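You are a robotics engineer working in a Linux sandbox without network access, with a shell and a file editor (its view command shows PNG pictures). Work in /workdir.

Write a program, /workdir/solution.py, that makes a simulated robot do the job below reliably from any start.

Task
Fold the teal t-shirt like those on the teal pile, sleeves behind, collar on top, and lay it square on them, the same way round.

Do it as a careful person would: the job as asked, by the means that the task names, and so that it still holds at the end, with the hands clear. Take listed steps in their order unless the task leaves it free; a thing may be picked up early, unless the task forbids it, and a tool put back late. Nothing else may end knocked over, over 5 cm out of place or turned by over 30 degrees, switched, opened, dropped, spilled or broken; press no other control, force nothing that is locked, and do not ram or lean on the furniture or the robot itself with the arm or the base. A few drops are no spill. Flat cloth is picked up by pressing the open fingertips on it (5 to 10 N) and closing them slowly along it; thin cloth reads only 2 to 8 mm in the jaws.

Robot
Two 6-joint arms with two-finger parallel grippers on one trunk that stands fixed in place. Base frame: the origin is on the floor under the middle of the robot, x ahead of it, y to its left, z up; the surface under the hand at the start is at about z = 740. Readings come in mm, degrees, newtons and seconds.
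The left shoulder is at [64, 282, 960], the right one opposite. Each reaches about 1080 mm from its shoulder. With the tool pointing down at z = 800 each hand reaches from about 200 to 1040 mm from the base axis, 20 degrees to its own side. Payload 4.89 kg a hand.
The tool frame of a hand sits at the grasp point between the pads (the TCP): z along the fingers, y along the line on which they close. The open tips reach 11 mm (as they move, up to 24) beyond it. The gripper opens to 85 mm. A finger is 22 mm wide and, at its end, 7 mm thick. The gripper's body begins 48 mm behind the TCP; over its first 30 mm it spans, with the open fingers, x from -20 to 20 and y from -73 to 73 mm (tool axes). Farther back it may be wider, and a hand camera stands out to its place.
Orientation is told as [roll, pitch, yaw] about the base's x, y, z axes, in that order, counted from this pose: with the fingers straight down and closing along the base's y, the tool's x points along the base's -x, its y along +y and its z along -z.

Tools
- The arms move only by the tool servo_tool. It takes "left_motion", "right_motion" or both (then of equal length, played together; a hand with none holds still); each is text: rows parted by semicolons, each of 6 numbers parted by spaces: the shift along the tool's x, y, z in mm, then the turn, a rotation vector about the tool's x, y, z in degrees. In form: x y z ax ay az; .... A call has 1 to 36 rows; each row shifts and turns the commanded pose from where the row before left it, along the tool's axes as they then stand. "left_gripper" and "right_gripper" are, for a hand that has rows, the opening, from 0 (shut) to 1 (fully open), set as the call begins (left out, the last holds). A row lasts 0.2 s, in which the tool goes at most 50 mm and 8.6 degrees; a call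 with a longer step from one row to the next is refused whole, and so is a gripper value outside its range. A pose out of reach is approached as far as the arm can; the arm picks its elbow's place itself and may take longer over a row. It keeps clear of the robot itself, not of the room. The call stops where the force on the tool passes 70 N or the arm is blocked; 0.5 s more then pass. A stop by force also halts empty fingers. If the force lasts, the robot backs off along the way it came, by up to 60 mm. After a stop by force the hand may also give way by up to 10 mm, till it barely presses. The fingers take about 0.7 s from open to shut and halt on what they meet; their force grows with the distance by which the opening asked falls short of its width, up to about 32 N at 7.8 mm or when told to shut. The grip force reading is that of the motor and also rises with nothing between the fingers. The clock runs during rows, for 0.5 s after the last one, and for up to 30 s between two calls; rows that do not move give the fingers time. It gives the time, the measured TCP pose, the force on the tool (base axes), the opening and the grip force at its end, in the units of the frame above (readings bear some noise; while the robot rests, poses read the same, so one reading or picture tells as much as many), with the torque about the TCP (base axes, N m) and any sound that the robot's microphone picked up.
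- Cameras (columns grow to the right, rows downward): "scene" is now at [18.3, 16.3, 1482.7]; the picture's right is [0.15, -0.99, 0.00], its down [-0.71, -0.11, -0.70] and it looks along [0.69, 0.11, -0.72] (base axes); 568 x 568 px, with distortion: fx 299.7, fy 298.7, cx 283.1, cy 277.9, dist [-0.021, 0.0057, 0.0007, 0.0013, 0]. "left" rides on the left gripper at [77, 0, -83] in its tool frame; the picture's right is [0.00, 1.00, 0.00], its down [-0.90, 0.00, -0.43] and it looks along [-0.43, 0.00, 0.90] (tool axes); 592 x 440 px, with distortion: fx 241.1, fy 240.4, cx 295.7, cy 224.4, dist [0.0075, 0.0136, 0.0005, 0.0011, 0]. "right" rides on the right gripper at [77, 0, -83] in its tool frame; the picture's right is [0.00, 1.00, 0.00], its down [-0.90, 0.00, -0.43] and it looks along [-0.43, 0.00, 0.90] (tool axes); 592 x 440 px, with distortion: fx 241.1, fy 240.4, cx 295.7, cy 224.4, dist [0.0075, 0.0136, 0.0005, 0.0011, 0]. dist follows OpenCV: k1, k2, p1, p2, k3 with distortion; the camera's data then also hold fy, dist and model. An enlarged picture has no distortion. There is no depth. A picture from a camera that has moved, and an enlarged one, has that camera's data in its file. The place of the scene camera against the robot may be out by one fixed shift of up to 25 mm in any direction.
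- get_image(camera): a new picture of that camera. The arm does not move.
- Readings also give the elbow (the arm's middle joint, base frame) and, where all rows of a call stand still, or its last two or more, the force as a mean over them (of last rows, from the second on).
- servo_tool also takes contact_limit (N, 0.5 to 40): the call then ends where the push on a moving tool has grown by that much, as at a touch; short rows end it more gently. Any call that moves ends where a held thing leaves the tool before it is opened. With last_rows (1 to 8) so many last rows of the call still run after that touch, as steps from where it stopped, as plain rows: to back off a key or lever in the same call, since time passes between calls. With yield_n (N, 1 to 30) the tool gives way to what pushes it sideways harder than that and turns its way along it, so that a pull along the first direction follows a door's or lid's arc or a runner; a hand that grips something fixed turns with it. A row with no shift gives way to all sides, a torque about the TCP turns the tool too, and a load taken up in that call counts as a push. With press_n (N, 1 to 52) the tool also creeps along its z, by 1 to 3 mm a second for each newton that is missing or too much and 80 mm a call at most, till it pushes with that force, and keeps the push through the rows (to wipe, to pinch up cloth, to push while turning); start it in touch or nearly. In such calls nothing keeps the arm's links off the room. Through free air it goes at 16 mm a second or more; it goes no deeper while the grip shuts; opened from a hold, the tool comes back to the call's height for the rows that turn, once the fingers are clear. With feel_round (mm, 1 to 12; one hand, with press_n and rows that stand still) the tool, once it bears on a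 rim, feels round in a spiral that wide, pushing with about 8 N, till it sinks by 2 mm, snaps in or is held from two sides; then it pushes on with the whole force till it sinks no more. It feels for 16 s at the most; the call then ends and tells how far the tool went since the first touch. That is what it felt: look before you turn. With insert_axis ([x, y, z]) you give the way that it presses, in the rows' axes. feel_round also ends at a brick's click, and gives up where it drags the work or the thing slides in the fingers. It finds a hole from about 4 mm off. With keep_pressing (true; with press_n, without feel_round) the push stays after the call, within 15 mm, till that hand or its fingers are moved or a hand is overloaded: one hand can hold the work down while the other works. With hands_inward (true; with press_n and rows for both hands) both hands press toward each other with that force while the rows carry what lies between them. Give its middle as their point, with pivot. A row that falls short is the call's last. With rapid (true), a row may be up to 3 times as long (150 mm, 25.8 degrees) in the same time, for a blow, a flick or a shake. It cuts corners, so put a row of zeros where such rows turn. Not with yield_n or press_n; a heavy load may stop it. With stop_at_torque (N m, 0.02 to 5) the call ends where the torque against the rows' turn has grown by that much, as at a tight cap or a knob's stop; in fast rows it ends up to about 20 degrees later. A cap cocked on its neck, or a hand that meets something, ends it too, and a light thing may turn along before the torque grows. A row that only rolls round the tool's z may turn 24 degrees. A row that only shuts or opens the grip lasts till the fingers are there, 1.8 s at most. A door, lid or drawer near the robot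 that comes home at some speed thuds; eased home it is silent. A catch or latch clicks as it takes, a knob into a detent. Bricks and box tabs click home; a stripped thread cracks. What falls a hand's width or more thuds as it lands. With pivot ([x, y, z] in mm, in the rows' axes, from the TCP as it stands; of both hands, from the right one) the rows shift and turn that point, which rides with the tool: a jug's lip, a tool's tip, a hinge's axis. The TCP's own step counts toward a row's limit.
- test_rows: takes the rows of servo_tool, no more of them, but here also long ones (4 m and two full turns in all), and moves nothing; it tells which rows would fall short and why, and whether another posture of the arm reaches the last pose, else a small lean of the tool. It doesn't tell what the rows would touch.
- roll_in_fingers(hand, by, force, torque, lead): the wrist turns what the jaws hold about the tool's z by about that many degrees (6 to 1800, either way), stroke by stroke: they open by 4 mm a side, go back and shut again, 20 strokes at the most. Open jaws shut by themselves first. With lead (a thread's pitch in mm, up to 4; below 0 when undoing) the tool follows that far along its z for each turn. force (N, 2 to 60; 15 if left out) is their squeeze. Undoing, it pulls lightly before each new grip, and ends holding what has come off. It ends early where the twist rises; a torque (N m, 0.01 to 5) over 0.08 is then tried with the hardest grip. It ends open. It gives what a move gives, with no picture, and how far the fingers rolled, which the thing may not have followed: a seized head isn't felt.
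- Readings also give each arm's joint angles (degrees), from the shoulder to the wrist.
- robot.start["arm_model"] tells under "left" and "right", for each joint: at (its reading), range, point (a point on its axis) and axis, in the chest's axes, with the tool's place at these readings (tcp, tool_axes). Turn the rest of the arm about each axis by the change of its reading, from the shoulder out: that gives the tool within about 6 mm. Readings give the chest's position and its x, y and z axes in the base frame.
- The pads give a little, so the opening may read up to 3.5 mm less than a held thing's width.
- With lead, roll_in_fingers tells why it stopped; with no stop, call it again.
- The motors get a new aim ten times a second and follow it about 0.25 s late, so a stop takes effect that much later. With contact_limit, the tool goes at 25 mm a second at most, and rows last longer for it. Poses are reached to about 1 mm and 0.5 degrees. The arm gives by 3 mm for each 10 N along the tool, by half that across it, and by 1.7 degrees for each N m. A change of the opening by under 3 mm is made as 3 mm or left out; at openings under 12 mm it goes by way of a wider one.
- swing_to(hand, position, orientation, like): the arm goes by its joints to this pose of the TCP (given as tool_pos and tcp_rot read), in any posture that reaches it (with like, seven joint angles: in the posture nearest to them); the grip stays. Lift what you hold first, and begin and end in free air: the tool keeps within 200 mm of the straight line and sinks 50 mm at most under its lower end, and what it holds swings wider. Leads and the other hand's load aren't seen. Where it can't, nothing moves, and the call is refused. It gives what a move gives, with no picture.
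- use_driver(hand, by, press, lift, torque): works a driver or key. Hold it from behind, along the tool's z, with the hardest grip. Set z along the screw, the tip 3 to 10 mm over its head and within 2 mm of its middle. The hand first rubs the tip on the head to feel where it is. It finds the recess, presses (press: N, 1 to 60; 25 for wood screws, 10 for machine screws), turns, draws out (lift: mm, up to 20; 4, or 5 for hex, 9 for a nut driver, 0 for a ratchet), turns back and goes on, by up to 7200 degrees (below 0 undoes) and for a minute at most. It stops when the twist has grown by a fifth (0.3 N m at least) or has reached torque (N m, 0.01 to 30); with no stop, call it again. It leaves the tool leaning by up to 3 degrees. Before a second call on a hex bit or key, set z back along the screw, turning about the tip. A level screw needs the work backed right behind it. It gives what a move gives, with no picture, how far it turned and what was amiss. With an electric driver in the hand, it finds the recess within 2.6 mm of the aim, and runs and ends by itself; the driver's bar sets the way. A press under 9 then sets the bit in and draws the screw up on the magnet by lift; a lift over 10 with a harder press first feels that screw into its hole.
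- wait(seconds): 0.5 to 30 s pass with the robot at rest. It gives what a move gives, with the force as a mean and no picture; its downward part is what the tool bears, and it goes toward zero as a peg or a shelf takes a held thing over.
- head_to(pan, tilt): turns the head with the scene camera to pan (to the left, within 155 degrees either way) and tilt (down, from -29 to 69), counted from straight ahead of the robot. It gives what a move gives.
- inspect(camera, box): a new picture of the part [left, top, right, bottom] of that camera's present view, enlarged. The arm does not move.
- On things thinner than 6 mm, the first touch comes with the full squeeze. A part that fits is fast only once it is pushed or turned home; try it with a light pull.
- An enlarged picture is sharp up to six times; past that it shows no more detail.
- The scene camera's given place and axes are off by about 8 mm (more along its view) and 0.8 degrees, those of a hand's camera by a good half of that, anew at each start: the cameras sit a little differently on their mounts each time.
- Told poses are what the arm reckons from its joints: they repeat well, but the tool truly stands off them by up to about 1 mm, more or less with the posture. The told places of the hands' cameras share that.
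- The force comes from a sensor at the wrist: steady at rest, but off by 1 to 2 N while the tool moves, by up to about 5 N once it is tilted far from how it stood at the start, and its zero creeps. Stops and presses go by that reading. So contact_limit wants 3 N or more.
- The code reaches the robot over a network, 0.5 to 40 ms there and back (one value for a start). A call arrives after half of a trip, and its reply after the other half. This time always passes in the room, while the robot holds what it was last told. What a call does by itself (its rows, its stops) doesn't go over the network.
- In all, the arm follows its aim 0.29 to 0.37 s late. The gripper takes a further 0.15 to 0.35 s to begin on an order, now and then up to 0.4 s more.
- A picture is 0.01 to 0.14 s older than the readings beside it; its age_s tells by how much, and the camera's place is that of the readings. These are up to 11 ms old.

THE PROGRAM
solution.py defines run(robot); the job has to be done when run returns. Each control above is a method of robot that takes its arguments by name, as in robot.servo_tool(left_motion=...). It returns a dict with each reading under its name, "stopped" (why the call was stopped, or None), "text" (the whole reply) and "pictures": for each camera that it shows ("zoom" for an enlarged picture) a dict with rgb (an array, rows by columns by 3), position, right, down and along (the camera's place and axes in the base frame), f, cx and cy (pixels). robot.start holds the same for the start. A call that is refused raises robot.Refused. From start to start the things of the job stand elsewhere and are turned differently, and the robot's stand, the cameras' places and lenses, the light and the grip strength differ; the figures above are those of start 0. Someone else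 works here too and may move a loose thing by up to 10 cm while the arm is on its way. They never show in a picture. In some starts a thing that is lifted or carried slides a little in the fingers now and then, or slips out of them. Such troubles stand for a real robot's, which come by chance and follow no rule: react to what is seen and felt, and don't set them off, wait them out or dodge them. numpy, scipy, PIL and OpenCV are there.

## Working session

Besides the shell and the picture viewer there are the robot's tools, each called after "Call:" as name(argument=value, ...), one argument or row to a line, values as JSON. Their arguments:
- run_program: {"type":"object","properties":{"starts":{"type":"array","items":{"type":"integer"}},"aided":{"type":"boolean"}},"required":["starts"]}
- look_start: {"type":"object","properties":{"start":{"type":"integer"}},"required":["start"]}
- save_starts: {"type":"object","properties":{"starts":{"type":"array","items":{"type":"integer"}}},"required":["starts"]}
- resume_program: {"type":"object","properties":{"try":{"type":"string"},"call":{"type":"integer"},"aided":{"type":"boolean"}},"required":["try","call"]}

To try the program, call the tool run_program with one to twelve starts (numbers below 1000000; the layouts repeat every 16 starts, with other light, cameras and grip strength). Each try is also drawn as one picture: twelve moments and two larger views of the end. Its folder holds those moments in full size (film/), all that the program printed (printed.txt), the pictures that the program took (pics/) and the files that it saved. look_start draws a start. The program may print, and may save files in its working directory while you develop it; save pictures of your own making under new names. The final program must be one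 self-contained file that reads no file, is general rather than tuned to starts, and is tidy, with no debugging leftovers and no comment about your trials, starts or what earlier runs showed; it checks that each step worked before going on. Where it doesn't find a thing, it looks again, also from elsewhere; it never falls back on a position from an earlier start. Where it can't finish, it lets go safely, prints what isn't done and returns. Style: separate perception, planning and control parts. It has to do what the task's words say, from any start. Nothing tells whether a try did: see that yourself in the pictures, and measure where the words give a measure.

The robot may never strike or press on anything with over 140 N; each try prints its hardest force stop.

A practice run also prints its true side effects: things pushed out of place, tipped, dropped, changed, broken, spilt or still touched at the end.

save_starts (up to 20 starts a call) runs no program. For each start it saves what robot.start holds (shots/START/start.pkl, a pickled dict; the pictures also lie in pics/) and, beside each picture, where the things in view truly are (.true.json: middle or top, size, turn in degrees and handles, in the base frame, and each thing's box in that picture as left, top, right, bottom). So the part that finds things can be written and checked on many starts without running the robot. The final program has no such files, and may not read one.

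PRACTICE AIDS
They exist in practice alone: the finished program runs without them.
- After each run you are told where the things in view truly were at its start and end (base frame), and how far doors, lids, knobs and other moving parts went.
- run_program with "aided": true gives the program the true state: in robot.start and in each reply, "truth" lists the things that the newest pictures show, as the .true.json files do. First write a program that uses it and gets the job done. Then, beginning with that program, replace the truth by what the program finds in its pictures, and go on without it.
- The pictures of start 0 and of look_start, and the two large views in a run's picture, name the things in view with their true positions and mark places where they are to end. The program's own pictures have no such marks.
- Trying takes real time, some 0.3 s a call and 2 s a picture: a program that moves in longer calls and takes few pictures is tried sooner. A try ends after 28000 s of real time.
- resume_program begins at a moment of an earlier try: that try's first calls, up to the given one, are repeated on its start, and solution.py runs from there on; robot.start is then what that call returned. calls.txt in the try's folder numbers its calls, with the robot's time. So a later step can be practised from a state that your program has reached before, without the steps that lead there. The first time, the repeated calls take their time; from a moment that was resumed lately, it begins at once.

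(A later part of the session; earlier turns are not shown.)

```bash
cd /workdir && cat src/g_job.py
```

```text
# ----------------------------------------------------------------------------------------
# Looking round
# ----------------------------------------------------------------------------------------

ROOM_LOW, ROOM_HIGH = (100, -1100), (1350, 1200)


class Scout:
    """Takes the pictures and touches that tell where things are, and keeps the bench up to date."""

    def __init__(self, body):
        self.body = body
        self.bench = None

    def survey(self):
        body, z = self.body, NOMINAL_TABLE_Z
        body.follow([(FAST, LOOKOUT)], dict.fromkeys(HANDS, 0.0))
        view, patches = self.search(z, lambda view: blobs(view.cloth(), 30000))
        self.bench = bench = Bench(body.arms, *find_table(view, view.grid[patches[0]].mean(0)), z)
        self.calibrate(view)
        bench.pile_top = bench.z + 40
        _, bench.pile = self.search(bench.pile_top, lambda view: self.pile_near(view.camera, likely_piles(view), 0.8))
        self.feel_pile()
        self.check_pile()
        body.look_at([*bench.middle(), bench.z])
        view = PlaneView.level(body.picture(), ROOM_LOW, ROOM_HIGH, bench.z)
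        bench.low, bench.high = find_table(view, bench.middle())

    def search(self, z, finder):
        """Turn the head over the table till the finder finds something in a view."""
        for pan in (0, -30, 30, -55, 55):
            self.body.look_at([*(self.body.eye[:2] + 740 * heading(pan)), z])
            view = PlaneView.level(self.body.picture(), ROOM_LOW, ROOM_HIGH, z)
            found = finder(view)
            if found:
                return view, found
        raise Trouble("the shirts aren't to be seen")

    def calibrate(self, view):
        """Mend the scene camera's place by watching the fingertips, and feel the table's height."""
        body, bench, sightings, heights = self.body, self.bench, [], []
        for poses in plan_sightings(bench, view):
            if len(sightings) >= 6:
                break
            with contextlib.suppress(Trouble):
                body.hover(poses, 180, 0.0)
                body.follow([(CARRY, poses), STILL])
                body.look_at(np.mean([pose[:3] for pose in poses.values()], axis=0))
                wide = body.picture()
                for hand in poses:
                    camera = body.close_up(wide, tip_of(body.pose(hand))[None], 45)
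                    found = find_fingertip(camera, body.pose(hand))
                    sightings += [(camera.picture, *found)] if found else []
                if not heights:
                    hand, pose = next(iter(poses.items()))
                    body.follow([(LAY, {hand: tip_pose(tip_of(pose) - [0, 0, 20], pose[3], (0, 0), bench.z)}), STILL])
                    heights.append(body.touch(hand))
            body.withdraw(bench.z)
        body.mending = fit_mending(sightings)
        bench.z = heights[0] if heights else bench.z

    def feel_pile(self):
        body, bench = self.body, self.bench
        hand = bench.hands_near(bench.pile.centre)[0]
        arm, tip = body.arms[hand], np.append(bench.pile.centre, bench.pile_top + 30)
        poses = {hand: arm.pose_at(tip, arm.azimuth(tip), bench.z)}
        with contextlib.suppress(Trouble):
            body.hover(poses, HOVER, 0.0)
            body.follow([(LAY, poses), STILL])
            bench.pile_top = body.touch(hand)
        body.withdraw(bench.z)

    def close_view(self, wide, places, to_room):
        camera = self.body.close_up(wide, to_room(hull_of(places)), 14)
        return PlaneView(camera, places.min(0) - 200, places.max(0) + 200, to_room)

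    def pile_near(self, wide, places, least_fit, load=0.0):
        """The pile, with a load this high on it, that fits best at one of these places; or None."""
        top = self.bench.pile_top + load
        ring = 290 * heading(np.arange(0, 360, 30))
        views = (self.close_view(wide, place + ring, lambda grid: at_height(grid, top)) for place in places)
        found = [find_pile(view, place, self.bench.z + 2, top) for view, place in zip(views, places)]
        good = [pair for pair in found if pair and pair[1] > least_fit]
        return max(good, key=lambda pair: pair[1])[0] if good else None

    def check_pile(self, load=0.0):
        """Look whether the pile is still where it was and follow it if it has moved. Tells whether it shows clearly."""
        bench = self.bench
        self.body.look_at([*bench.pile.centre, bench.z])
        wide = self.body.picture()
        pile = clear = self.pile_near(wide, [bench.pile.centre], 0.55 if load else 0.85, load)
        if pile is None and not load:
            pile = self.pile_near(wide, [bench.pile.centre], 0.6)
            pile = pile if pile and norm(pile.centre - bench.pile.centre) > 15 else None
        if pile and abs(wrap(pile.angle - bench.pile.angle)) < 45:
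            bench.pile = replace(bench.pile, centre=pile.centre, angle=pile.angle) if load or not clear else pile
        return clear is not None

    def shirt(self, load=0.0):
        """The cloth on the table, or None if there is none beside the pile and a load this high on it."""
        body, bench, z = self.body, self.bench, self.bench.z + LAYER

        def finder(view):
            pile = view.inside(box_shadow(view.camera, bench.pile, bench.z, bench.pile_top + load, z, 12))
            return Patch.largest(view, pile | (bench.on_table(view.grid) < -250))

        def look_at(place):
            body.look_at([*place, z])
            return finder(PlaneView(body.picture(), bench.low - 260, bench.high + 60, bench.draped))

        patch = look_at(bench.middle()) or look_at(bench.pile.centre) or look_at([bench.middle()[0], bench.high[1]])
        if patch is None:
            return None
        if (grown(patch.mask, 10) & ~patch.view.seen).any():
            patch = look_at(patch.centre) or patch
        return finder(self.close_view(patch.view.camera, patch.outline, bench.draped)) or patch

    def hanging(self, hold):
        bench = self.bench
        corners = np.vstack([at_height(bench.pile.corners(15), z) for z in (bench.z, bench.pile_top)])
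        patch = hanging_patch(self.body.picture(), hold.station[:3], hold.station[3], corners)
        if patch is None:
            raise Trouble("no cloth hangs from the hands")
        return patch

    def from_above(self, margin, height):
        """The cloth within this margin of the pile, at this height over it, seen from a hand above; or None."""
        body, bench = self.body, self.bench
        plan = plan_look_down(bench, bench.pile.centre)
        if plan is None:
            raise Trouble("no way to look down on the pile")
        hand, pose = plan
        body.hover({hand: pose}, 0, FULL_OPENING)
        body.follow([STILL], hands=[hand])
        z, rim = bench.pile_top + height, bench.pile.corners(90)
        view = PlaneView.level(body.close_up(body.picture(hand), at_height(rim, z), 0, hand), rim.min(0), rim.max(0), z)
        body.withdraw(bench.z)
        return Patch.largest(view, bench.pile.depth(view.grid) < -margin)


# ----------------------------------------------------------------------------------------
# The job
# ----------------------------------------------------------------------------------------

MOST_STEPS = 45
MOST_STACKINGS = 4
OPEN_AREA = 180000.0
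FOLD_TENSION = 5.0
FLAT_TOLERANCE, FOLD_TOLERANCE, STACK_TOLERANCE = 17.0, 16.0, 21.0


class Job:
    """Look, take the step that the shirt's state calls for, and look again."""

    def __init__(self, robot):
        self.body = Body(robot)
        self.scout = Scout(self.body)
        self.pile_home = None
        self.bare_pile = self.packet = None
        self.halved = False
        self.on_pile = False
        self.moves = []

    @property
    def bench(self):
        return self.scout.bench

    @property
    def packet_length(self):
        return self.bench.pile.length + PILE_ROUNDING

    def lately(self, *moves):
        """How many of the last moves in a row were among these, failed ones included."""
        backward = (move for move in self.moves[::-1] if move != "trouble")
        return len(list(itertools.takewhile(lambda move: move in moves, backward)))

    # Parts of moves

    def take(self, move, poses, opening=PINCH_OPENING):
        body = self.body
        self.moves.append(move)
        body.hover(poses, HOVER, opening)
        empty = body.pinch(poses)
        if empty and len(poses) == 2:
            poses = plan_second_pinches(poses, empty)
            above = {hand: raised(pose, 45) for hand, pose in poses.items()}
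            body.follow([(SLOW, above), STILL], dict.fromkeys(poses, opening))
            empty = body.pinch(poses)
        if empty:
            raise Trouble("the fingers caught no cloth")

    def take_taut(self, move, poses, opening=PINCH_OPENING):
        """Take a fold line by its ends and pull it straight."""
        self.take(move, poses, opening)
        self.body.carry([(SLOW, {hand: raised(pose, 25) for hand, pose in self.body.holding().items()}), STILL])
        self.body.stretch(STRETCH, FOLD_TENSION)

    def carry(self, legs, stretch=0.0):
        self.body.carry(legs and Hold(self.body.holding(), stretch).path(self.bench, legs, 2 * LEAST_MARGIN))

    def lay(self, legs, stretch=0.0):
        self.carry(legs, stretch)
        self.body.let_go()
        self.body.withdraw(self.bench.z)

    def hang_and_lay(self):
        """Let the held cloth hang out, and lay it down where the next step can get at it."""
        body = self.body
        self.halved = False
        self.carry(plan_showing(self.bench, Hold(body.holding())))
        self.on_pile, self.packet = False, None
        if len(body.holding()) == 2:
            body.stretch(min(150.0, max(820 - Hold(body.holding()).span, 10) / 2), 3.5)
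        else:
            body.follow([STILL] * 2, hands=body.holding())
        hold = Hold(body.holding(), -14)
        self.lay(plan_spreading_lay(self.bench, hold, self.scout.hanging(hold)), -14)

    def lift_and_lay(self, move, poses):
        self.body.look_at([*self.bench.middle(), self.bench.z + 280])
        self.take(move, poses)
        self.hang_and_lay()

    def slide_pile(self, goal):
        """Push the pile to a place, looking after each push. Leaned fingers keep off a shirt that lies on it."""
        body, bench = self.body, self.bench
        for _ in range(4):
            plan = norm(goal - bench.pile.centre) > 20 and plan_push(bench, goal, 25 if self.on_pile else 0)
            if not plan:
                return
            if self.pile_home is None:
                self.pile_home = bench.pile.centre
            path, shift = plan
            body.hover(path[0][1], 0, FULL_OPENING)
            body.follow(path[1:])
            bench.pile = replace(bench.pile, centre=bench.pile.centre + shift)
            body.withdraw(bench.z)
            self.scout.check_pile(PACKET_HEIGHT if self.on_pile else 0.0)

    # Moves

    def spread(self, fit):
        """One move toward a shirt that lies flat and face up. A halved one falls open when lifted by its cuffs.

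        Where two-handed moves lead nowhere, the shirt is hung up by one corner for a new beginning.
        """
        bench, patch, recent = self.bench, fit.patch, self.moves[-4:]
        is_open, plan = patch.area > OPEN_AREA, None
        fresh = recent[-1:] in ([], ["trouble"]) and patch.area < 0.8 * OPEN_AREA
        if not fresh and self.lately("ends", "apex", *EDGE_COSTS) < (8 if fit.share > 0.55 else 4 if is_open else 3):
            near, far, apex = ends_and_apex(patch.outline)
            if self.halved or recent[-1:] == ["one corner"] and not (is_open and fit.share > 0.45):
                move, pairs = "ends", [fit.cuffs()] * self.halved + [(near, far)]
            else:
                move, pairs = "apex", [(apex, near), (apex, far)]
                if fit.share > 0.42 and is_open:
                    plan = plan_edge(bench, fit, {name: 6000 * recent.count(name) ** 2 for name in recent})
            plan = plan or (move, plan_two_corners(bench, patch, pairs))
        if plan is None or plan[1] is None:
            plan = "one corner", plan_one_corner(bench, patch, bench.z + 2 * LAYER, self.moves[-9:].count("one corner"))
        if plan[1] is None:
            raise Trouble("no part of the shirt is within reach")
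        self.lift_and_lay(*plan)

    def take_off_pile(self):
        failures = self.moves[-12:].count("trouble") if self.moves[-1:] == ["trouble"] else 0
        poses = plan_unstacking(self.bench, self.packet, failures)
        if poses is None:
            raise Trouble("the top of the pile is out of reach")
        self.lift_and_lay("one corner", poses)

    def halve(self, fit, length):
        """Lift the shirt this far below its collar and lay it down on its hem. Tells whether that could be planned."""
        ways = plan_stackings(self.bench)
        plan = plan_halving(self.bench, fit, length, [way for way in ways if way.side in fit.free_sleeves()] or ways)
        if plan:
            self.take_taut("across", plan[0])
            self.lay(plan[1])
            self.halved = True
        return bool(plan)

    def smooth(self, way):
        with contextlib.suppress(Trouble):
            for poses in plan_pats(self.bench, way):
                self.body.pat(poses)
        self.body.withdraw(self.bench.z)

    def stack(self, halved, ways):
        """Lay the halved shirt on the pile, or first bring the pile within reach. Tells whether either was done."""
        bench = self.bench
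        for way in ways:
            way = replace(way, pile=bench.pile) if self.moves[-1] == "push" else way
            plan = plan_stack(bench, halved, way)
            if plan and norm(way.pile.centre - bench.pile.centre) > 20:
                self.moves.append("push")
                self.slide_pile(way.pile.centre)
            elif plan:
                self.bare_pile = self.scout.from_above(25, -8.0)
                self.take_taut("stack", plan[0], DEEP_OPENING)
                self.halved, self.on_pile = False, True
                self.lay(plan[1])
                self.smooth(way)
            if plan:
                return True
        return False

    def fold(self, fit):
        """The next folding move, if the shirt lies well enough for it. Tells whether one was made.

        The longer a state is sought in vain, the less is asked of it. One end of the shirt may lie
        bunched, as it hangs out when the shirt is folded across; for the hem that is sure only if the
        shirt was laid down by its shoulders.
        """
        bench, length = self.bench, self.packet_length - CREASE_BULGE
        if fit.logo is None or fit.share < 0.4 or self.lately("across", "push", "stack") > 6:
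            return False
        if not self.halved:
            slack = min(5 * max(self.lately("apex", *EDGE_COSTS) - 2, 0) + 20 * self.lately("across"), 20)
            fits = [fit, fit.part(-np.inf, -290)]
            if self.moves[-1:] == ["shoulder and shoulder"]:
                fits.append(fit.part(-440, np.inf))
            unevenness = np.array([part.unevenness(length) for part in fits]) + 3 * np.arange(len(fits)).clip(max=1)
            return unevenness.min() < FLAT_TOLERANCE + slack and self.halve(fits[unevenness.argmin()], length)
        halved = HalvedShirt(fit)
        slack = min(self.moves.count("across") - 1, 3)
        worst = max(halved.flaws(self.packet_length, bench.pile.width).values())
        if not fit.face_up or fit.share < 0.55 or worst > FOLD_TOLERANCE + slack:
            return False
        ways = [way for way in plan_stackings(bench, fit.patch.outline) if way.side in fit.free_sleeves()]
        return self.stack(halved, ways) or self.halve(fit, halved.length - 16)

    def step(self):
        """Look at the shirt and do what comes next. Tells whether there is a shirt to work on."""
        pile_is_bare = not self.on_pile and self.scout.check_pile()
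        patch = self.scout.shirt(3 * PACKET_HEIGHT if self.on_pile else 0.0)
        if patch is None and pile_is_bare:
            return False
        if patch is None or self.on_pile and patch.area < 20000:
            self.take_off_pile()
        else:
            fit = ShirtFit(patch, self.packet_length if self.halved else np.inf)
            if not self.fold(fit):
                self.spread(fit)
        return True

    def recover(self):
        """Put down whatever is still held and clear the view."""
        body, bench = self.body, self.bench
        self.moves.append("trouble")
        held = body.holding()
        if held and max(pose[2] for pose in held.values()) > bench.z + 120:
            self.halved = False
            hand = min(held, key=lambda h: norm(bench.middle() - body.arms[h].base))
            other = HANDS[1 - HANDS.index(hand)]
            with contextlib.suppress(Trouble):
                body.let_go([other])
                path = plan_withdrawal(body.arms, {other: body.pose(other)}, bench.z)
                body.follow([*path, (FAST, {other: ASIDE[other]})])
                self.hang_and_lay()
                self.moves.append("one corner")
            with contextlib.suppress(Trouble):
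                if hand in body.holding():
                    low = body.arms[hand].pose_at(np.append(bench.middle(), bench.z + 60), 0, bench.z)
                    body.follow([(CARRY, {hand: low})])
        with contextlib.suppress(Trouble):
            body.let_go()
        body.withdraw(bench.z)

    def put_shirt_on_pile(self):
        """Work till the shirt lies well on the pile. Tells what is amiss in the end."""
        with contextlib.suppress(Trouble):
            self.slide_pile(plan_clearing(self.bench))
        for _ in range(MOST_STEPS):
            try:
                if not self.step():
                    return ["the shirt is no longer on the table"]
                if self.moves[-1] == "stack":
                    self.packet = self.scout.from_above(85, PACKET_HEIGHT)
                    flaws = stack_flaws(self.bench.pile, self.bare_pile, self.packet)
                    amiss = [f"the shirt on the pile is {flaw}" for flaw in flaws if flaws[flaw] > STACK_TOLERANCE]
                    if not amiss or self.moves.count("stack") >= MOST_STACKINGS:
                        return amiss
                    print(f"Folding anew: {amiss[0]}.")
            except (Trouble, ValueError, self.body.robot.Refused) as trouble:
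                print(f"Trying again: {trouble}.")
                self.recover()
        return ["the shirt isn't folded and on the pile"]

    def put_pile_back(self):
        """Tells what is amiss in the end."""
        for _ in range(3):
            if self.pile_home is None or norm(self.pile_home - self.bench.pile.centre) < 25:
                return []
            try:
                self.slide_pile(self.pile_home)
            except Trouble:
                self.recover()
                self.scout.check_pile(PACKET_HEIGHT if self.on_pile else 0.0)
        return ["the pile isn't back in its place"] * int(norm(self.pile_home - self.bench.pile.centre) > 40)

    def run(self):
        try:
            self.scout.survey()
            amiss = self.put_shirt_on_pile() + self.put_pile_back()
        except Trouble as trouble:
            amiss = [str(trouble)]
        for text in amiss:
            print(f"Not done: {text}.")


def run(robot):
    Job(robot).run()
```

```bash
cd /workdir && cat src/f_control.py && cat dev/trymock.py && sed -n 1,200p dev/mock.py
```

```text
# ----------------------------------------------------------------------------------------
# Control
# ----------------------------------------------------------------------------------------

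MOST_ROWS = 36
PRESS = 8.0
RELEASE_OPENING = 30.0


def rows_between(poses):
    """The text of the rows that lead through these poses, one after the other."""
    rows = []
    for a, b in zip(poses, poses[1:]):
        back = axes_of(a).T
        turn = Rotation.from_matrix(back @ axes_of(b)).as_rotvec(degrees=True)
        rows.append(" ".join(f"{v:.2f}" for v in (*(back @ (b[:3] - a[:3])), *turn)))
    return ";".join(rows)


def row_poses(starts, path):
    """Each hand's pose at the start and after every row, and whether a row needs the rapid mode."""
    poses = {hand: [pose] for hand, pose in starts.items()}
    rapid = False
    for step, targets in path:
        changes = {hand: targets.get(hand, way[-1]) - way[-1] for hand, way in poses.items()}
        shift = max(norm(change[:3]) for change in changes.values())
        turn = max(norm(change[3:]) for change in changes.values())
        count = max(1, int(np.ceil(max(shift / min(step, 148), turn / (8.2 * np.clip(step / 50, 1, 3))))))
        rapid |= shift / count > 49.5 or turn / count > 8.3
        for hand, way in poses.items():
            way.extend(way[-1] + changes[hand] * np.arange(1, count + 1)[:, None] / count)
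    return poses, bool(rapid)


class Body:
    """The robot's arms, fingers and head."""

    def __init__(self, robot):
        self.robot = robot
        self.readings = robot.start
        chest = np.array(robot.start["chest position"])
        self.arms = {hand: Arm(hand, robot.start["arm_model"][hand], chest) for hand in HANDS}
        self.eye = np.array(robot.start["pictures"]["scene"]["position"])
        self.mending = None

    def pose(self, hand):
        position = np.array(self.readings[f"{hand}_tool_pos"])
        turn = Rotation.from_euler("xyz", self.readings[f"{hand}_tcp_rot"], degrees=True)
        yaw = self.arms[hand].azimuth(position)
        return pose_of(position, turn.as_matrix() @ FINGERS_DOWN, yaw)

    def force(self, hand):
        return np.array(self.readings.get(f"{hand}_mean force", self.readings[f"{hand}_contact_force"]))

    def opening(self, hand):
        return self.readings[f"{hand}_gripper_width"]

    def holding(self):
        return {hand: self.pose(hand) for hand in HANDS if 0.8 < self.opening(hand) < 25}

    def follow(self, path, openings=None, hands=(), **options):
        """Run a path. Unless a touch is awaited, it has to arrive."""
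        openings = openings or {}
        hands = [h for h in HANDS if h in hands or h in openings or any(h in leg[1] for leg in path)]
        poses, rapid = row_poses({hand: self.pose(hand) for hand in hands}, path)
        grips = {f"{hand}_gripper": width / FULL_OPENING for hand, width in openings.items()}
        mode = {"rapid": True} if rapid else {}
        for first in range(0, len(poses[hands[0]]) - 1, MOST_ROWS):
            part = {hand: poses[hand][first:first + MOST_ROWS + 1] for hand in hands}
            motions = {f"{hand}_motion": rows_between(way) for hand, way in part.items()}
            try:
                self.readings = self.robot.servo_tool(**motions, **grips, **mode, **options)
            except self.robot.Refused as refusal:
                raise Trouble(f"a move was refused: {refusal}") from refusal
            if options:
                return
            if self.readings["stopped"]:
                raise Trouble(self.readings["stopped"])
            if any(norm(self.pose(hand)[:3] - way[-1][:3]) > 25 for hand, way in part.items()):
                raise Trouble("a hand fell short")
            grips = {}

    def carry(self, path):
        """Run a path with cloth in every hand that it moves, and check that it is still there."""
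        if not path:
            raise Trouble("no way to carry the shirt")
        self.follow(path)
        if not {hand for _, poses in path for hand in poses} <= set(self.holding()):
            raise Trouble("the cloth slipped out of the fingers")

    def withdraw(self, floor):
        """Raise the hands and take them out of the camera's way; one at a time if they hinder each other."""
        for hands in (HANDS, ("left",), ("right",), ("left",)):
            with contextlib.suppress(Trouble):
                self.follow(plan_withdrawal(self.arms, {hand: self.pose(hand) for hand in hands}, floor))
            if all(norm(self.pose(hand)[:3] - LOOKOUT[hand][:3]) < 30 for hand in HANDS):
                return
        for hand in HANDS:
            with contextlib.suppress(self.robot.Refused):
                position = LOOKOUT[hand][:3].tolist()
                self.readings = self.robot.swing_to(hand=hand, position=position, orientation=[0, 0, 0])

    def hover(self, poses, height, opening):
        """Bring these hands over their poses, and the other one out of their way."""
        above = {hand: raised(pose, height) for hand, pose in poses.items()}
        self.follow([(FAST, {**ASIDE, **above})], dict.fromkeys(poses, opening))

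    def touch(self, hand):
        """Lower the shut fingers gently till they meet something, and tell its height."""
        self.follow([(2.0, {hand: raised(self.pose(hand), -70)})], contact_limit=4)
        if not self.readings["stopped"]:
            raise Trouble("the fingers met nothing")
        return tip_of(self.pose(hand))[2]

    def press(self, poses):
        """From above these poses, press the open fingertips lightly on the cloth."""
        free = {hand: self.force(hand)[2] for hand in poses}
        self.follow([(LAY, {hand: raised(pose, 16) for hand, pose in poses.items()}), (8.0, poses)])
        for least in (4.5, 3.0, 3.0):
            if not all(least < self.force(hand)[2] - free[hand] < 9 + least for hand in poses):
                self.follow([STILL] * 4, hands=poses, press_n=PRESS)

    def pat(self, poses):
        self.hover(poses, 75, DEEP_OPENING)
        self.press(poses)
        self.follow([(SLOW, {hand: raised(pose, 70) for hand, pose in poses.items()})])

    def pinch(self, poses):
        """From above these poses, press the open fingertips on the cloth and shut them. Tells the empty hands."""
        self.press(poses)
        self.follow([STILL], dict.fromkeys(poses, 0.0))
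        if any(self.opening(hand) > 12 for hand in poses):
            self.follow([STILL] * 4, hands=poses)
        return [hand for hand in poses if hand not in self.holding()]

    def stretch(self, room, tension):
        """Move the hands apart, each by this much at most, till the cloth between them is taut."""
        poses = self.holding()
        step = np.array([*heading(Hold(poses).station[3]), 0, 0, 0, 0])
        apart = {hand: pose + SIDE[hand] * room * step for hand, pose in poses.items()}
        self.follow([(SLOW, apart)], contact_limit=tension)
        if len(self.holding()) < 2:
            raise Trouble("the cloth slipped out of the fingers")

    def let_go(self, hands=HANDS):
        self.follow([STILL], dict.fromkeys(hands, RELEASE_OPENING))

    def look_at(self, point):
        d = np.asarray(point) - self.eye
        tilt = np.degrees(np.arctan2(-d[2], np.hypot(d[0], d[1])))
        aim = np.array([bearing(d), np.clip(tilt, -25, 65)])
        if np.abs(aim - self.readings["head pan, tilt"]).max() > 2:
            self.readings = self.robot.head_to(pan=float(aim[0]), tilt=float(aim[1]))

    def picture(self, camera="scene"):
        picture = self.robot.get_image(camera=camera)["pictures"][camera]
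        return Camera(picture, self.mending if camera == "scene" else None)

    def close_up(self, wide, points, border, camera="scene"):
        """An enlarged picture of the part of the wide one that holds these points."""
        picture = self.robot.inspect(camera=camera, box=wide.box_round(points, border))["pictures"]["zoom"]
        return Camera(picture, self.mending if camera == "scene" else None)


import sys,time,traceback,os; sys.path.insert(0,'/workdir/dev')
import numpy as np,cv2,load,mock
S=load.load(); np.set_printoptions(precision=0,suppress=True); L=[]
def spy(name,show):
    f=getattr(S,name)
    def g(*a,**k):
        t=time.process_time(); r=f(*a,**k); t=time.process_time()-t; m=show(r,*a)
        if m: L.append(m+(' (%.1fs)'%t if t>0.9 else ''))
        return r
    setattr(S,name,g)
spy('plan_halving',lambda r,*a:'halve %s'%(r and r[1][-1][1][[0,1,3]]))
spy('plan_stack',lambda r,b,h,w:'stack %s %s %s %s'%(bool(r),w.side,w.collar_hand,w.pile.centre-b.pile.centre))
if os.environ.get('V'): spy('plan_pinches',lambda r,b,g,*a:None if r or len(g)<2 else 'nopinch %s'%np.ravel([v[0] for v in g.values()]))
spy('plan_edge',lambda r,*a:'edge %s'%(r and r[0]))
spy('plan_spreading_lay',lambda r,*a:'lay %s'%(r and r[-1][1][[0,1,3]]))
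spy('plan_showing',lambda r,*a:None if r else 'NO SHOW')
spy('plan_push',lambda r,*a:'push %s'%(r and (list(r[0][0][1]),r[1]),))
spy('stack_flaws',lambda r,*a:'final %s'%np.array(list(r.values())))
un=S.ShirtFit.unevenness
def unev(s,l): r=un(s,l); L.append('u%.0f %s'%(r,s.params[3:5]*100)); return r
S.ShirtFit.unevenness=unev
fl=S.HalvedShirt.flaws
def flaws(s,*w): r=fl(s,*w); L.append('flaws %s'%np.array(list(r.values()))); return r
S.HalvedShirt.flaws=flaws
for no in map(int,sys.argv[2:]):
    flat=None; L.clear()
    if sys.argv[1]!='heap':
        near,left,pl=mock.LAY[no%16]; flat=np.array([near+300,min(left-380,pl+480),float(sys.argv[1])])
    M=mock.Mock(S,no,flat); job=S.Job(M); t=time.time(); S.MOST_STEPS=int(os.environ.get('N',10)); S.FOLD_TOLERANCE=float(os.environ.get('TOL',60)); S.MOST_STACKINGS=1
    rec=job.recover
    def recover(*a):
        L.append('TROUBLE %s %s'%(job.moves[-1:],sys.exc_info()[1])); rec(*a)
    job.recover=recover
    try: job.run()
    except KeyboardInterrupt: pass
    except Exception: traceback.print_exc()
    print(no,mock.LAY[no%16][0],job.moves,'clock %.0f real %.0f'%(M.clock,time.time()-t),M.result(),M.warn[:2],len(M.warn),'\n    ','; '.join(L),flush=True)
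    M.snap(); F=M.film; F=[F[i] for i in np.unique(np.linspace(0,len(F)-1,48).astype(int))]
    cv2.imwrite(f'/tmp/mock{no}.png',load.tile(F,6))
"""crude offline robot: perfect kinematics, one-sheet PBD cloth without self collision, flat-shaded pictures"""
import pickle,json,numpy as np,cv2,time
from scipy.spatial.transform import Rotation
LAY={0:(280,700,-340),1:(245,770,-270),2:(435,600,-420),3:(385,490,-420),4:(405,530,-350),5:(490,510,-380),6:(405,590,-280),7:(385,690,-330),8:(445,660,-400),9:(195,890,0),10:(200,1030,120),11:(410,620,-380),12:(275,620,-360),13:(450,470,-420),14:(240,850,-190),15:(295,690,-240)}
class Refused(Exception): pass
class Cloth:
    def __init__(s,S,h=24.):
        out=np.vstack([S.HALF_SHIRT,S.HALF_SHIRT[:0:-1]*[1,-1]]).astype('f4')
        from scipy.spatial import Delaunay
        b=[]
        for a,c in zip(out,np.roll(out,-1,0)):
            n=max(1,int(round(np.linalg.norm(c-a)/h))); b+=[a+(c-a)*i/n for i in range(n)]
        g=[(x,y+(i%2)*h/2) for i,x in enumerate(np.arange(-700,0,h*.87)) for y in np.arange(-400,400,h)]
        g=[p for p in g if cv2.pointPolygonTest(out,(float(p[0]),float(p[1])),True)>h*.55]
        s.rest=np.vstack([b,g]).astype(float); T=Delaunay(s.rest).simplices
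        T=np.array([t for t in T if cv2.pointPolygonTest(out,tuple(float(v) for v in s.rest[t].mean(0)),True)>1]); s.T=T
        E={}
        for t in T:
            for i in range(3): E.setdefault(tuple(sorted((t[i],t[(i+1)%3]))),[]).append(t[(i+2)%3])
        s.E=np.array(list(E)); s.B=np.array([v for v in E.values() if len(v)==2])
        import scipy.sparse as sp, scipy.sparse.linalg as sl
        s.n=n=len(s.rest); s.all=np.vstack([s.E,s.B]); m=len(s.all)
        s.D=sp.csr_matrix((np.r_[np.ones(m),-np.ones(m)],(np.r_[np.arange(m),np.arange(m)],np.r_[s.all[:,0],s.all[:,1]])),shape=(m,n))
        s.w=np.r_[np.full(len(s.E),40.),np.full(len(s.B),0.5)]; s.L=np.linalg.norm(s.D@s.rest,axis=1)
        s.A=(sp.eye(n)+s.D.T@sp.diags(s.w)@s.D).tocsc(); s.Dw=(s.D.T@sp.diags(s.w)).tocsr(); s.key=None
        c=s.rest[T].mean(1); s.orange=(np.abs(c[:,0]+163)<22)&(np.abs(c[:,1])<24); s.white=(np.abs(c[:,0]+240)<16)&(np.abs(c[:,1])<45)
        s.up=np.sign(np.cross(np.c_[s.rest[T[:,1]]-s.rest[T[:,0]],np.zeros(len(T))],np.c_[s.rest[T[:,2]]-s.rest[T[:,0]],np.zeros(len(T))])[:,2])
    def step(s,pins,ground,dt=0.02):
        import scipy.sparse as sp, scipy.sparse.linalg as sl
        key=tuple(sorted(pins))
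        if key!=s.key:
            d=np.zeros(s.n); d[list(key)]=500; s.pd=d; s.lu=sl.splu((s.A+sp.diags(d)).tocsc()); s.key=key
        tgt=np.zeros((s.n,3))
        for i,p in pins.items(): tgt[i]=p*500
        y=s.x+s.v*dt*0.93+[0,0,-9810*dt*dt]; x=y.copy(); lam=np.zeros((s.n,3)); g=ground(s.x)
        for it in range(9):
            d=s.D@x; d*=(s.L/np.maximum(np.linalg.norm(d,axis=1),1e-6))[:,None]
            x=s.lu.solve(y+lam+s.Dw@d+tgt)
            lam[:,2]=np.maximum(lam[:,2]+g-x[:,2],0)
            t=lam[:,:2]-(x-s.x)[:,:2]; nt=np.linalg.norm(t,axis=1); lam[:,:2]=t*np.minimum(1,0.7*lam[:,2]/np.maximum(nt,1e-9))[:,None]
        x[:,2]=np.maximum(x[:,2],g); s.v=(x-s.x)/dt; s.x=x
class Mock:
    Refused=Refused
    def __init__(s,S,no,flat=None):
        s.S=S; st=pickle.load(open(f'/workdir/shots/{no}/start.pkl','rb')); s.start=st; s.r=dict(st); s.r['pictures']={}
        tr=json.load(open(f'/workdir/shots/{no}/pics/000_scene.true.json'))['things']
        if not any(t['name'].startswith('folded') for t in tr):
            import glob
            for f in glob.glob(f'/workdir/shots/{no%16}/pics/*.true.json')+glob.glob(f'/workdir/shots/{no%16+16}/pics/*.true.json'): tr+=json.load(open(f))['things']
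        P=[t for t in tr if t['name'].startswith('folded')]; near,left,pl=LAY[no%16]
        s.pile=S.Rect(np.array(P[0]['centre'][:2],float),P[0]['yaw']+90,364,281) if P else S.Rect(np.array([near+335.,pl-160]),0,364,281)
        s.pile.angle=S.wrap(s.pile.angle,180); s.home=s.pile.centre.copy()
        s.low=np.array([near,left-1500.]); s.high=np.array([near+750.,left])
        s.eye=np.array(st['pictures']['scene']['position']); s.head=list(st['head pan, tilt']); s.clock=0.
        ch=np.array(st['chest position']); s.arms={h:S.Arm(h,st['arm_model'][h],ch) for h in S.HANDS}
        s.p={h:np.array(st[h+'_tool_pos'],float) for h in S.HANDS}
        s.ax={h:Rotation.from_euler('xyz',st[h+'_tcp_rot'],degrees=True).as_matrix()@S.FINGERS_DOWN for h in S.HANDS}
        s.w={h:85. for h in S.HANDS}; s.held={h:{} for h in S.HANDS}; s.yaw={h:0. for h in S.HANDS}
        s.c=c=Cloth(S); heap=np.array([t for t in tr if t['name']=='teal t-shirt'][0]['centre'][:2]); rng=np.random.default_rng(no)
        if flat is not None: c.x=S.at_height(S.turned(c.rest-S.SHIRT_MIDDLE,flat[2])+flat[:2],742)
        else:
            q=S.turned(c.rest-S.SHIRT_MIDDLE,rng.uniform(0,360))
            for k in range(3):
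                n=S.heading(rng.uniform(0,360)); d=q@n-np.percentile(q@n,62); q=q-2*np.maximum(d,0)[:,None]*n
            c.x=S.at_height(q-q.mean(0)+heap,745)+rng.normal(0,.5,(c.n,3))
        c.v=np.zeros_like(c.x); s.awake=True; s.film=[]; s.tick(0.4); s.warn=[]
    def ground(s,x):
        g=np.where(np.minimum(x[:,:2]-s.low,s.high-x[:,:2]).min(1)>0,742.,0.)
        g=np.where((s.pile.depth(x[:,:2])>0)&(x[:,2]>765),778.,g)
        return np.where(x[:,2]<g-25,0,g)
    def tip(s,h): return s.p[h]+s.S.tip_reach(s.w[h])*s.ax[h][:,2]
    def tick(s,t):
        for _ in range(int(round(t/0.02))):
            pins={i:s.tip(h)+s.ax[h]@o for h in s.held for i,o in s.held[h].items()}
            if pins or s.awake:
                s.c.step(pins,s.ground); s.awake=bool(pins) or np.abs(s.c.v).max()>30
            s.clock+=0.02
    def reply(s,stopped=None,force=None,**k):
        r=dict(s.r,stopped=stopped,clock=round(s.clock,1),**k); r['head pan, tilt']=list(s.head)
        for h in s.p:
            r[h+'_tool_pos']=s.p[h].tolist(); r[h+'_tcp_rot']=Rotation.from_matrix(s.ax[h]@s.S.FINGERS_DOWN).as_euler('xyz',degrees=True).tolist()
            r[h+'_gripper_width']=4. if s.held[h] else s.w[h]; r[h+'_contact_force']=[0,0,(force or {}).get(h,0)]
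        return r
    def surface(s,p): return 776 if s.pile.depth(p[:2])>0 else 740
    def servo_tool(s,rapid=False,contact_limit=None,press_n=None,**k):
        S=s.S; rows={h:np.array([[float(v) for v in r.split()] for r in k[h+'_motion'].split(';')]) for h in S.HANDS if h+'_motion' in k}
        assert len({len(r) for r in rows.values()})==1 and all(len(r)<=36 for r in rows.values())
        for h,r in rows.items():
            m=3 if rapid else 1
            if np.linalg.norm(r[:,:3],axis=1).max()>50*m or np.linalg.norm(r[:,3:],axis=1).max()>8.6*m: raise Refused('row too long')
            if rapid and press_n: raise Refused('rapid press')
        for h in S.HANDS:
            if h+'_gripper' in k:
                assert h in rows; w=k[h+'_gripper']*85
                if w<1 and s.w[h]>1:
                    s.w[h]=0; t=s.tip(h); d=np.linalg.norm(s.c.x-t,axis=1); s.tick(0.8)
                    s.held[h]={i:s.ax[h].T@(s.c.x[i]-t)*0.6 for i in np.flatnonzero(d<21)}
                elif w>=1: s.awake|=bool(s.held[h]); s.held[h]={}
                s.w[h]=w
        for j in range(len(next(iter(rows.values())))):
            p0={h:(s.p[h].copy(),s.ax[h].copy()) for h in rows}
            for f in np.arange(1,11)/10:
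                for h,r in rows.items():
                    s.p[h]=p0[h][0]+p0[h][1]@r[j,:3]*f; s.ax[h]=p0[h][1]@Rotation.from_rotvec(r[j,3:]*f,degrees=True).as_matrix()
                    t=s.tip(h)
                    if contact_limit and t[2]<=s.surface(t): return s.reply('touch')
                    if s.w[h]>60 and t[2]<760:
                        for e in (-1,1):
                            q=t[:2]+e*46*s.ax[h][:2,1]; d=s.pile.depth(q)+11
                            if d>0:
                                v=S.unit((p0[h][1]@r[j,:3])[:2])
                                for _ in range(40):
                                    if s.pile.depth(q)+11>0: s.pile.centre=s.pile.centre+v; s.c.x[s.c.x[:,2]>770,:2]+=v
                    elif t[2]<s.surface(t)-6: s.warn.append(f'{h} rams {t.round()}'); return s.reply('force')
                if contact_limit and all(s.held.values()):
                    a,b=(list(s.held[h]) for h in S.HANDS)
                    if np.linalg.norm(s.tip('left')-s.tip('right'))>np.linalg.norm(s.c.rest[a][:,None]-s.c.rest[b],axis=2).min()+18: return s.reply('taut')
                s.tick(0.02)
            for h in rows:
                s.yaw[h]=S.pose_of(s.p[h],s.ax[h],s.yaw[h])[3]
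            P={h:S.pose_of(s.p[h],s.ax[h],s.yaw[h]) for h in S.HANDS}; m=S.Bench(s.arms,s.low,s.high,740).margin(P)
            if m<-10: s.warn.append(f't={s.clock:.0f} margin {m:.0f} {[p.round().astype(int).tolist() for p in P.values()]}')
            L,R=(s.p[h] for h in S.HANDS)
            if (s.awake or min(L[2],R[2])<800) and j%3==2: s.snap()
        s.tick(0.5)
        return s.reply(force={h:7 for h in rows if s.tip(h)[2]<s.surface(s.tip(h))+12})
    def snap(s):
        pic=s.cam([0,45],np.array([-200,0,1700.]),420); im=s.render(pic,True); cv2.putText(im,'%.0f'%s.clock,(5,40),0,1.4,(255,255,0),3); s.film.append(cv2.resize(im[130:480,:,::-1],None,fx=.45,fy=.45,interpolation=cv2.INTER_AREA)); cv2.putText(s.film[-1],'%.0f'%s.clock,(3,14),0,.5,(0,255,255),1)
    def head_to(s,pan,tilt): s.head=[pan,tilt]; s.tick(1); return s.reply()
    def cam(s,head,eye,f=300):
        p,t=np.radians(head); al=np.array([np.cos(p)*np.cos(t),np.sin(p)*np.cos(t),-np.sin(t)]); r=np.array([np.sin(p),-np.cos(p),0])
        return dict(position=eye,right=r,down=np.cross(al,r),along=al,f=f,cx=283.5,cy=283.5,rgb=np.zeros((568,568,3),'u1'))
    def render(s,pic,hands=False):
        S=s.S; cam=S.Camera(pic); im=np.full((568,568,3),120,'u1')
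        def fill(pts,col):
            p=(np.asarray(pts,float)-cam.position)@cam.axes; uv=cam.middle+cam.focal*p[:,:2]/np.maximum(p[:,2:],30)
            cv2.fillPoly(im,[np.round(uv*8).astype('i4')],col,cv2.LINE_8,3)
        fill(S.at_height([s.low,[s.low[0],s.high[1]],s.high,[s.high[0],s.low[1]]],740),(200,200,200))
        C=s.pile.corners()
        for i in range(4): fill([[*C[i],740],[*C[i-1],740],[*C[i-1],776],[*C[i],776]],(25,70,72))
        fill(S.at_height(C,776),(30,90,92))
        fill(S.at_height(S.Rect(s.pile.place([6,0]),s.pile.angle,40,44).corners(),776),(200,140,50)); fill(S.at_height(S.Rect(s.pile.place([-60,0]),s.pile.angle,12,80).corners(),776),(180,185,185))
        c=s.c; X=c.x[c.T]; n=np.cross(X[:,1]-X[:,0],X[:,2]-X[:,0])*c.up[:,None]; n/=np.linalg.norm(n,axis=1,keepdims=True)+1e-9
        front=(n*(cam.position-X.mean(1))).sum(1)>0
        for i in np.argsort(X[:,:,2].mean(1)+12*front):
            col=(200,140,50) if front[i] and c.orange[i] else (180,185,185) if front[i] and c.white[i] else np.array((34,100,102) if front[i] else (28,85,87))*(0.75+.25*abs(n[i,2]))
            fill(X[i],tuple(float(v) for v in col))
        if hands:
            for h,col in zip(S.HANDS,((255,0,0),(0,0,255))):
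                t=s.tip(h); uv=cam.project(np.array([t,t-200*s.ax[h][:,2]])).astype(int); cv2.line(im,tuple(uv[0]),tuple(uv[1]),col,4)
        return im
    def get_image(s,camera):
        pic=s.view(camera); pic['rgb']=s.render(pic); return {'stopped':None,'pictures':{camera:pic}}
    def view(s,camera):
        if camera=='scene': return s.cam(s.head,s.eye)
        A=s.ax[camera]; return dict(s.cam(s.head,s.p[camera]+A@[77,0,-83]),right=A@[0,1,0],down=A@[-.902,0,-.431],along=A@[-.431,0,.902])
    def inspect(s,camera,box):
        pic=s.view(camera); l,t,r,b=box; assert r>l and b>t; k=568/max(r-l,b-t)
        pic.update(f=300*k,cx=(283.5-l+.5)*k-.5,cy=(283.5-t+.5)*k-.5); pic['rgb']=s.render(pic)[:int((b-t)*k),:int((r-l)*k)]
        return {'stopped':None,'pictures':{'zoom':pic}}
    def result(s):
        q=s.pile.local(s.c.x[:,:2]); neck=q[np.argmin(np.linalg.norm(s.c.rest-[-15,0],axis=1))]
        return 'x %.0f..%.0f y %.0f..%.0f neck %s pile moved %.0f'%(q[:,0].min(),q[:,0].max(),q[:,1].min(),q[:,1].max(),neck.round(),np.linalg.norm(s.pile.centre-s.home))
```

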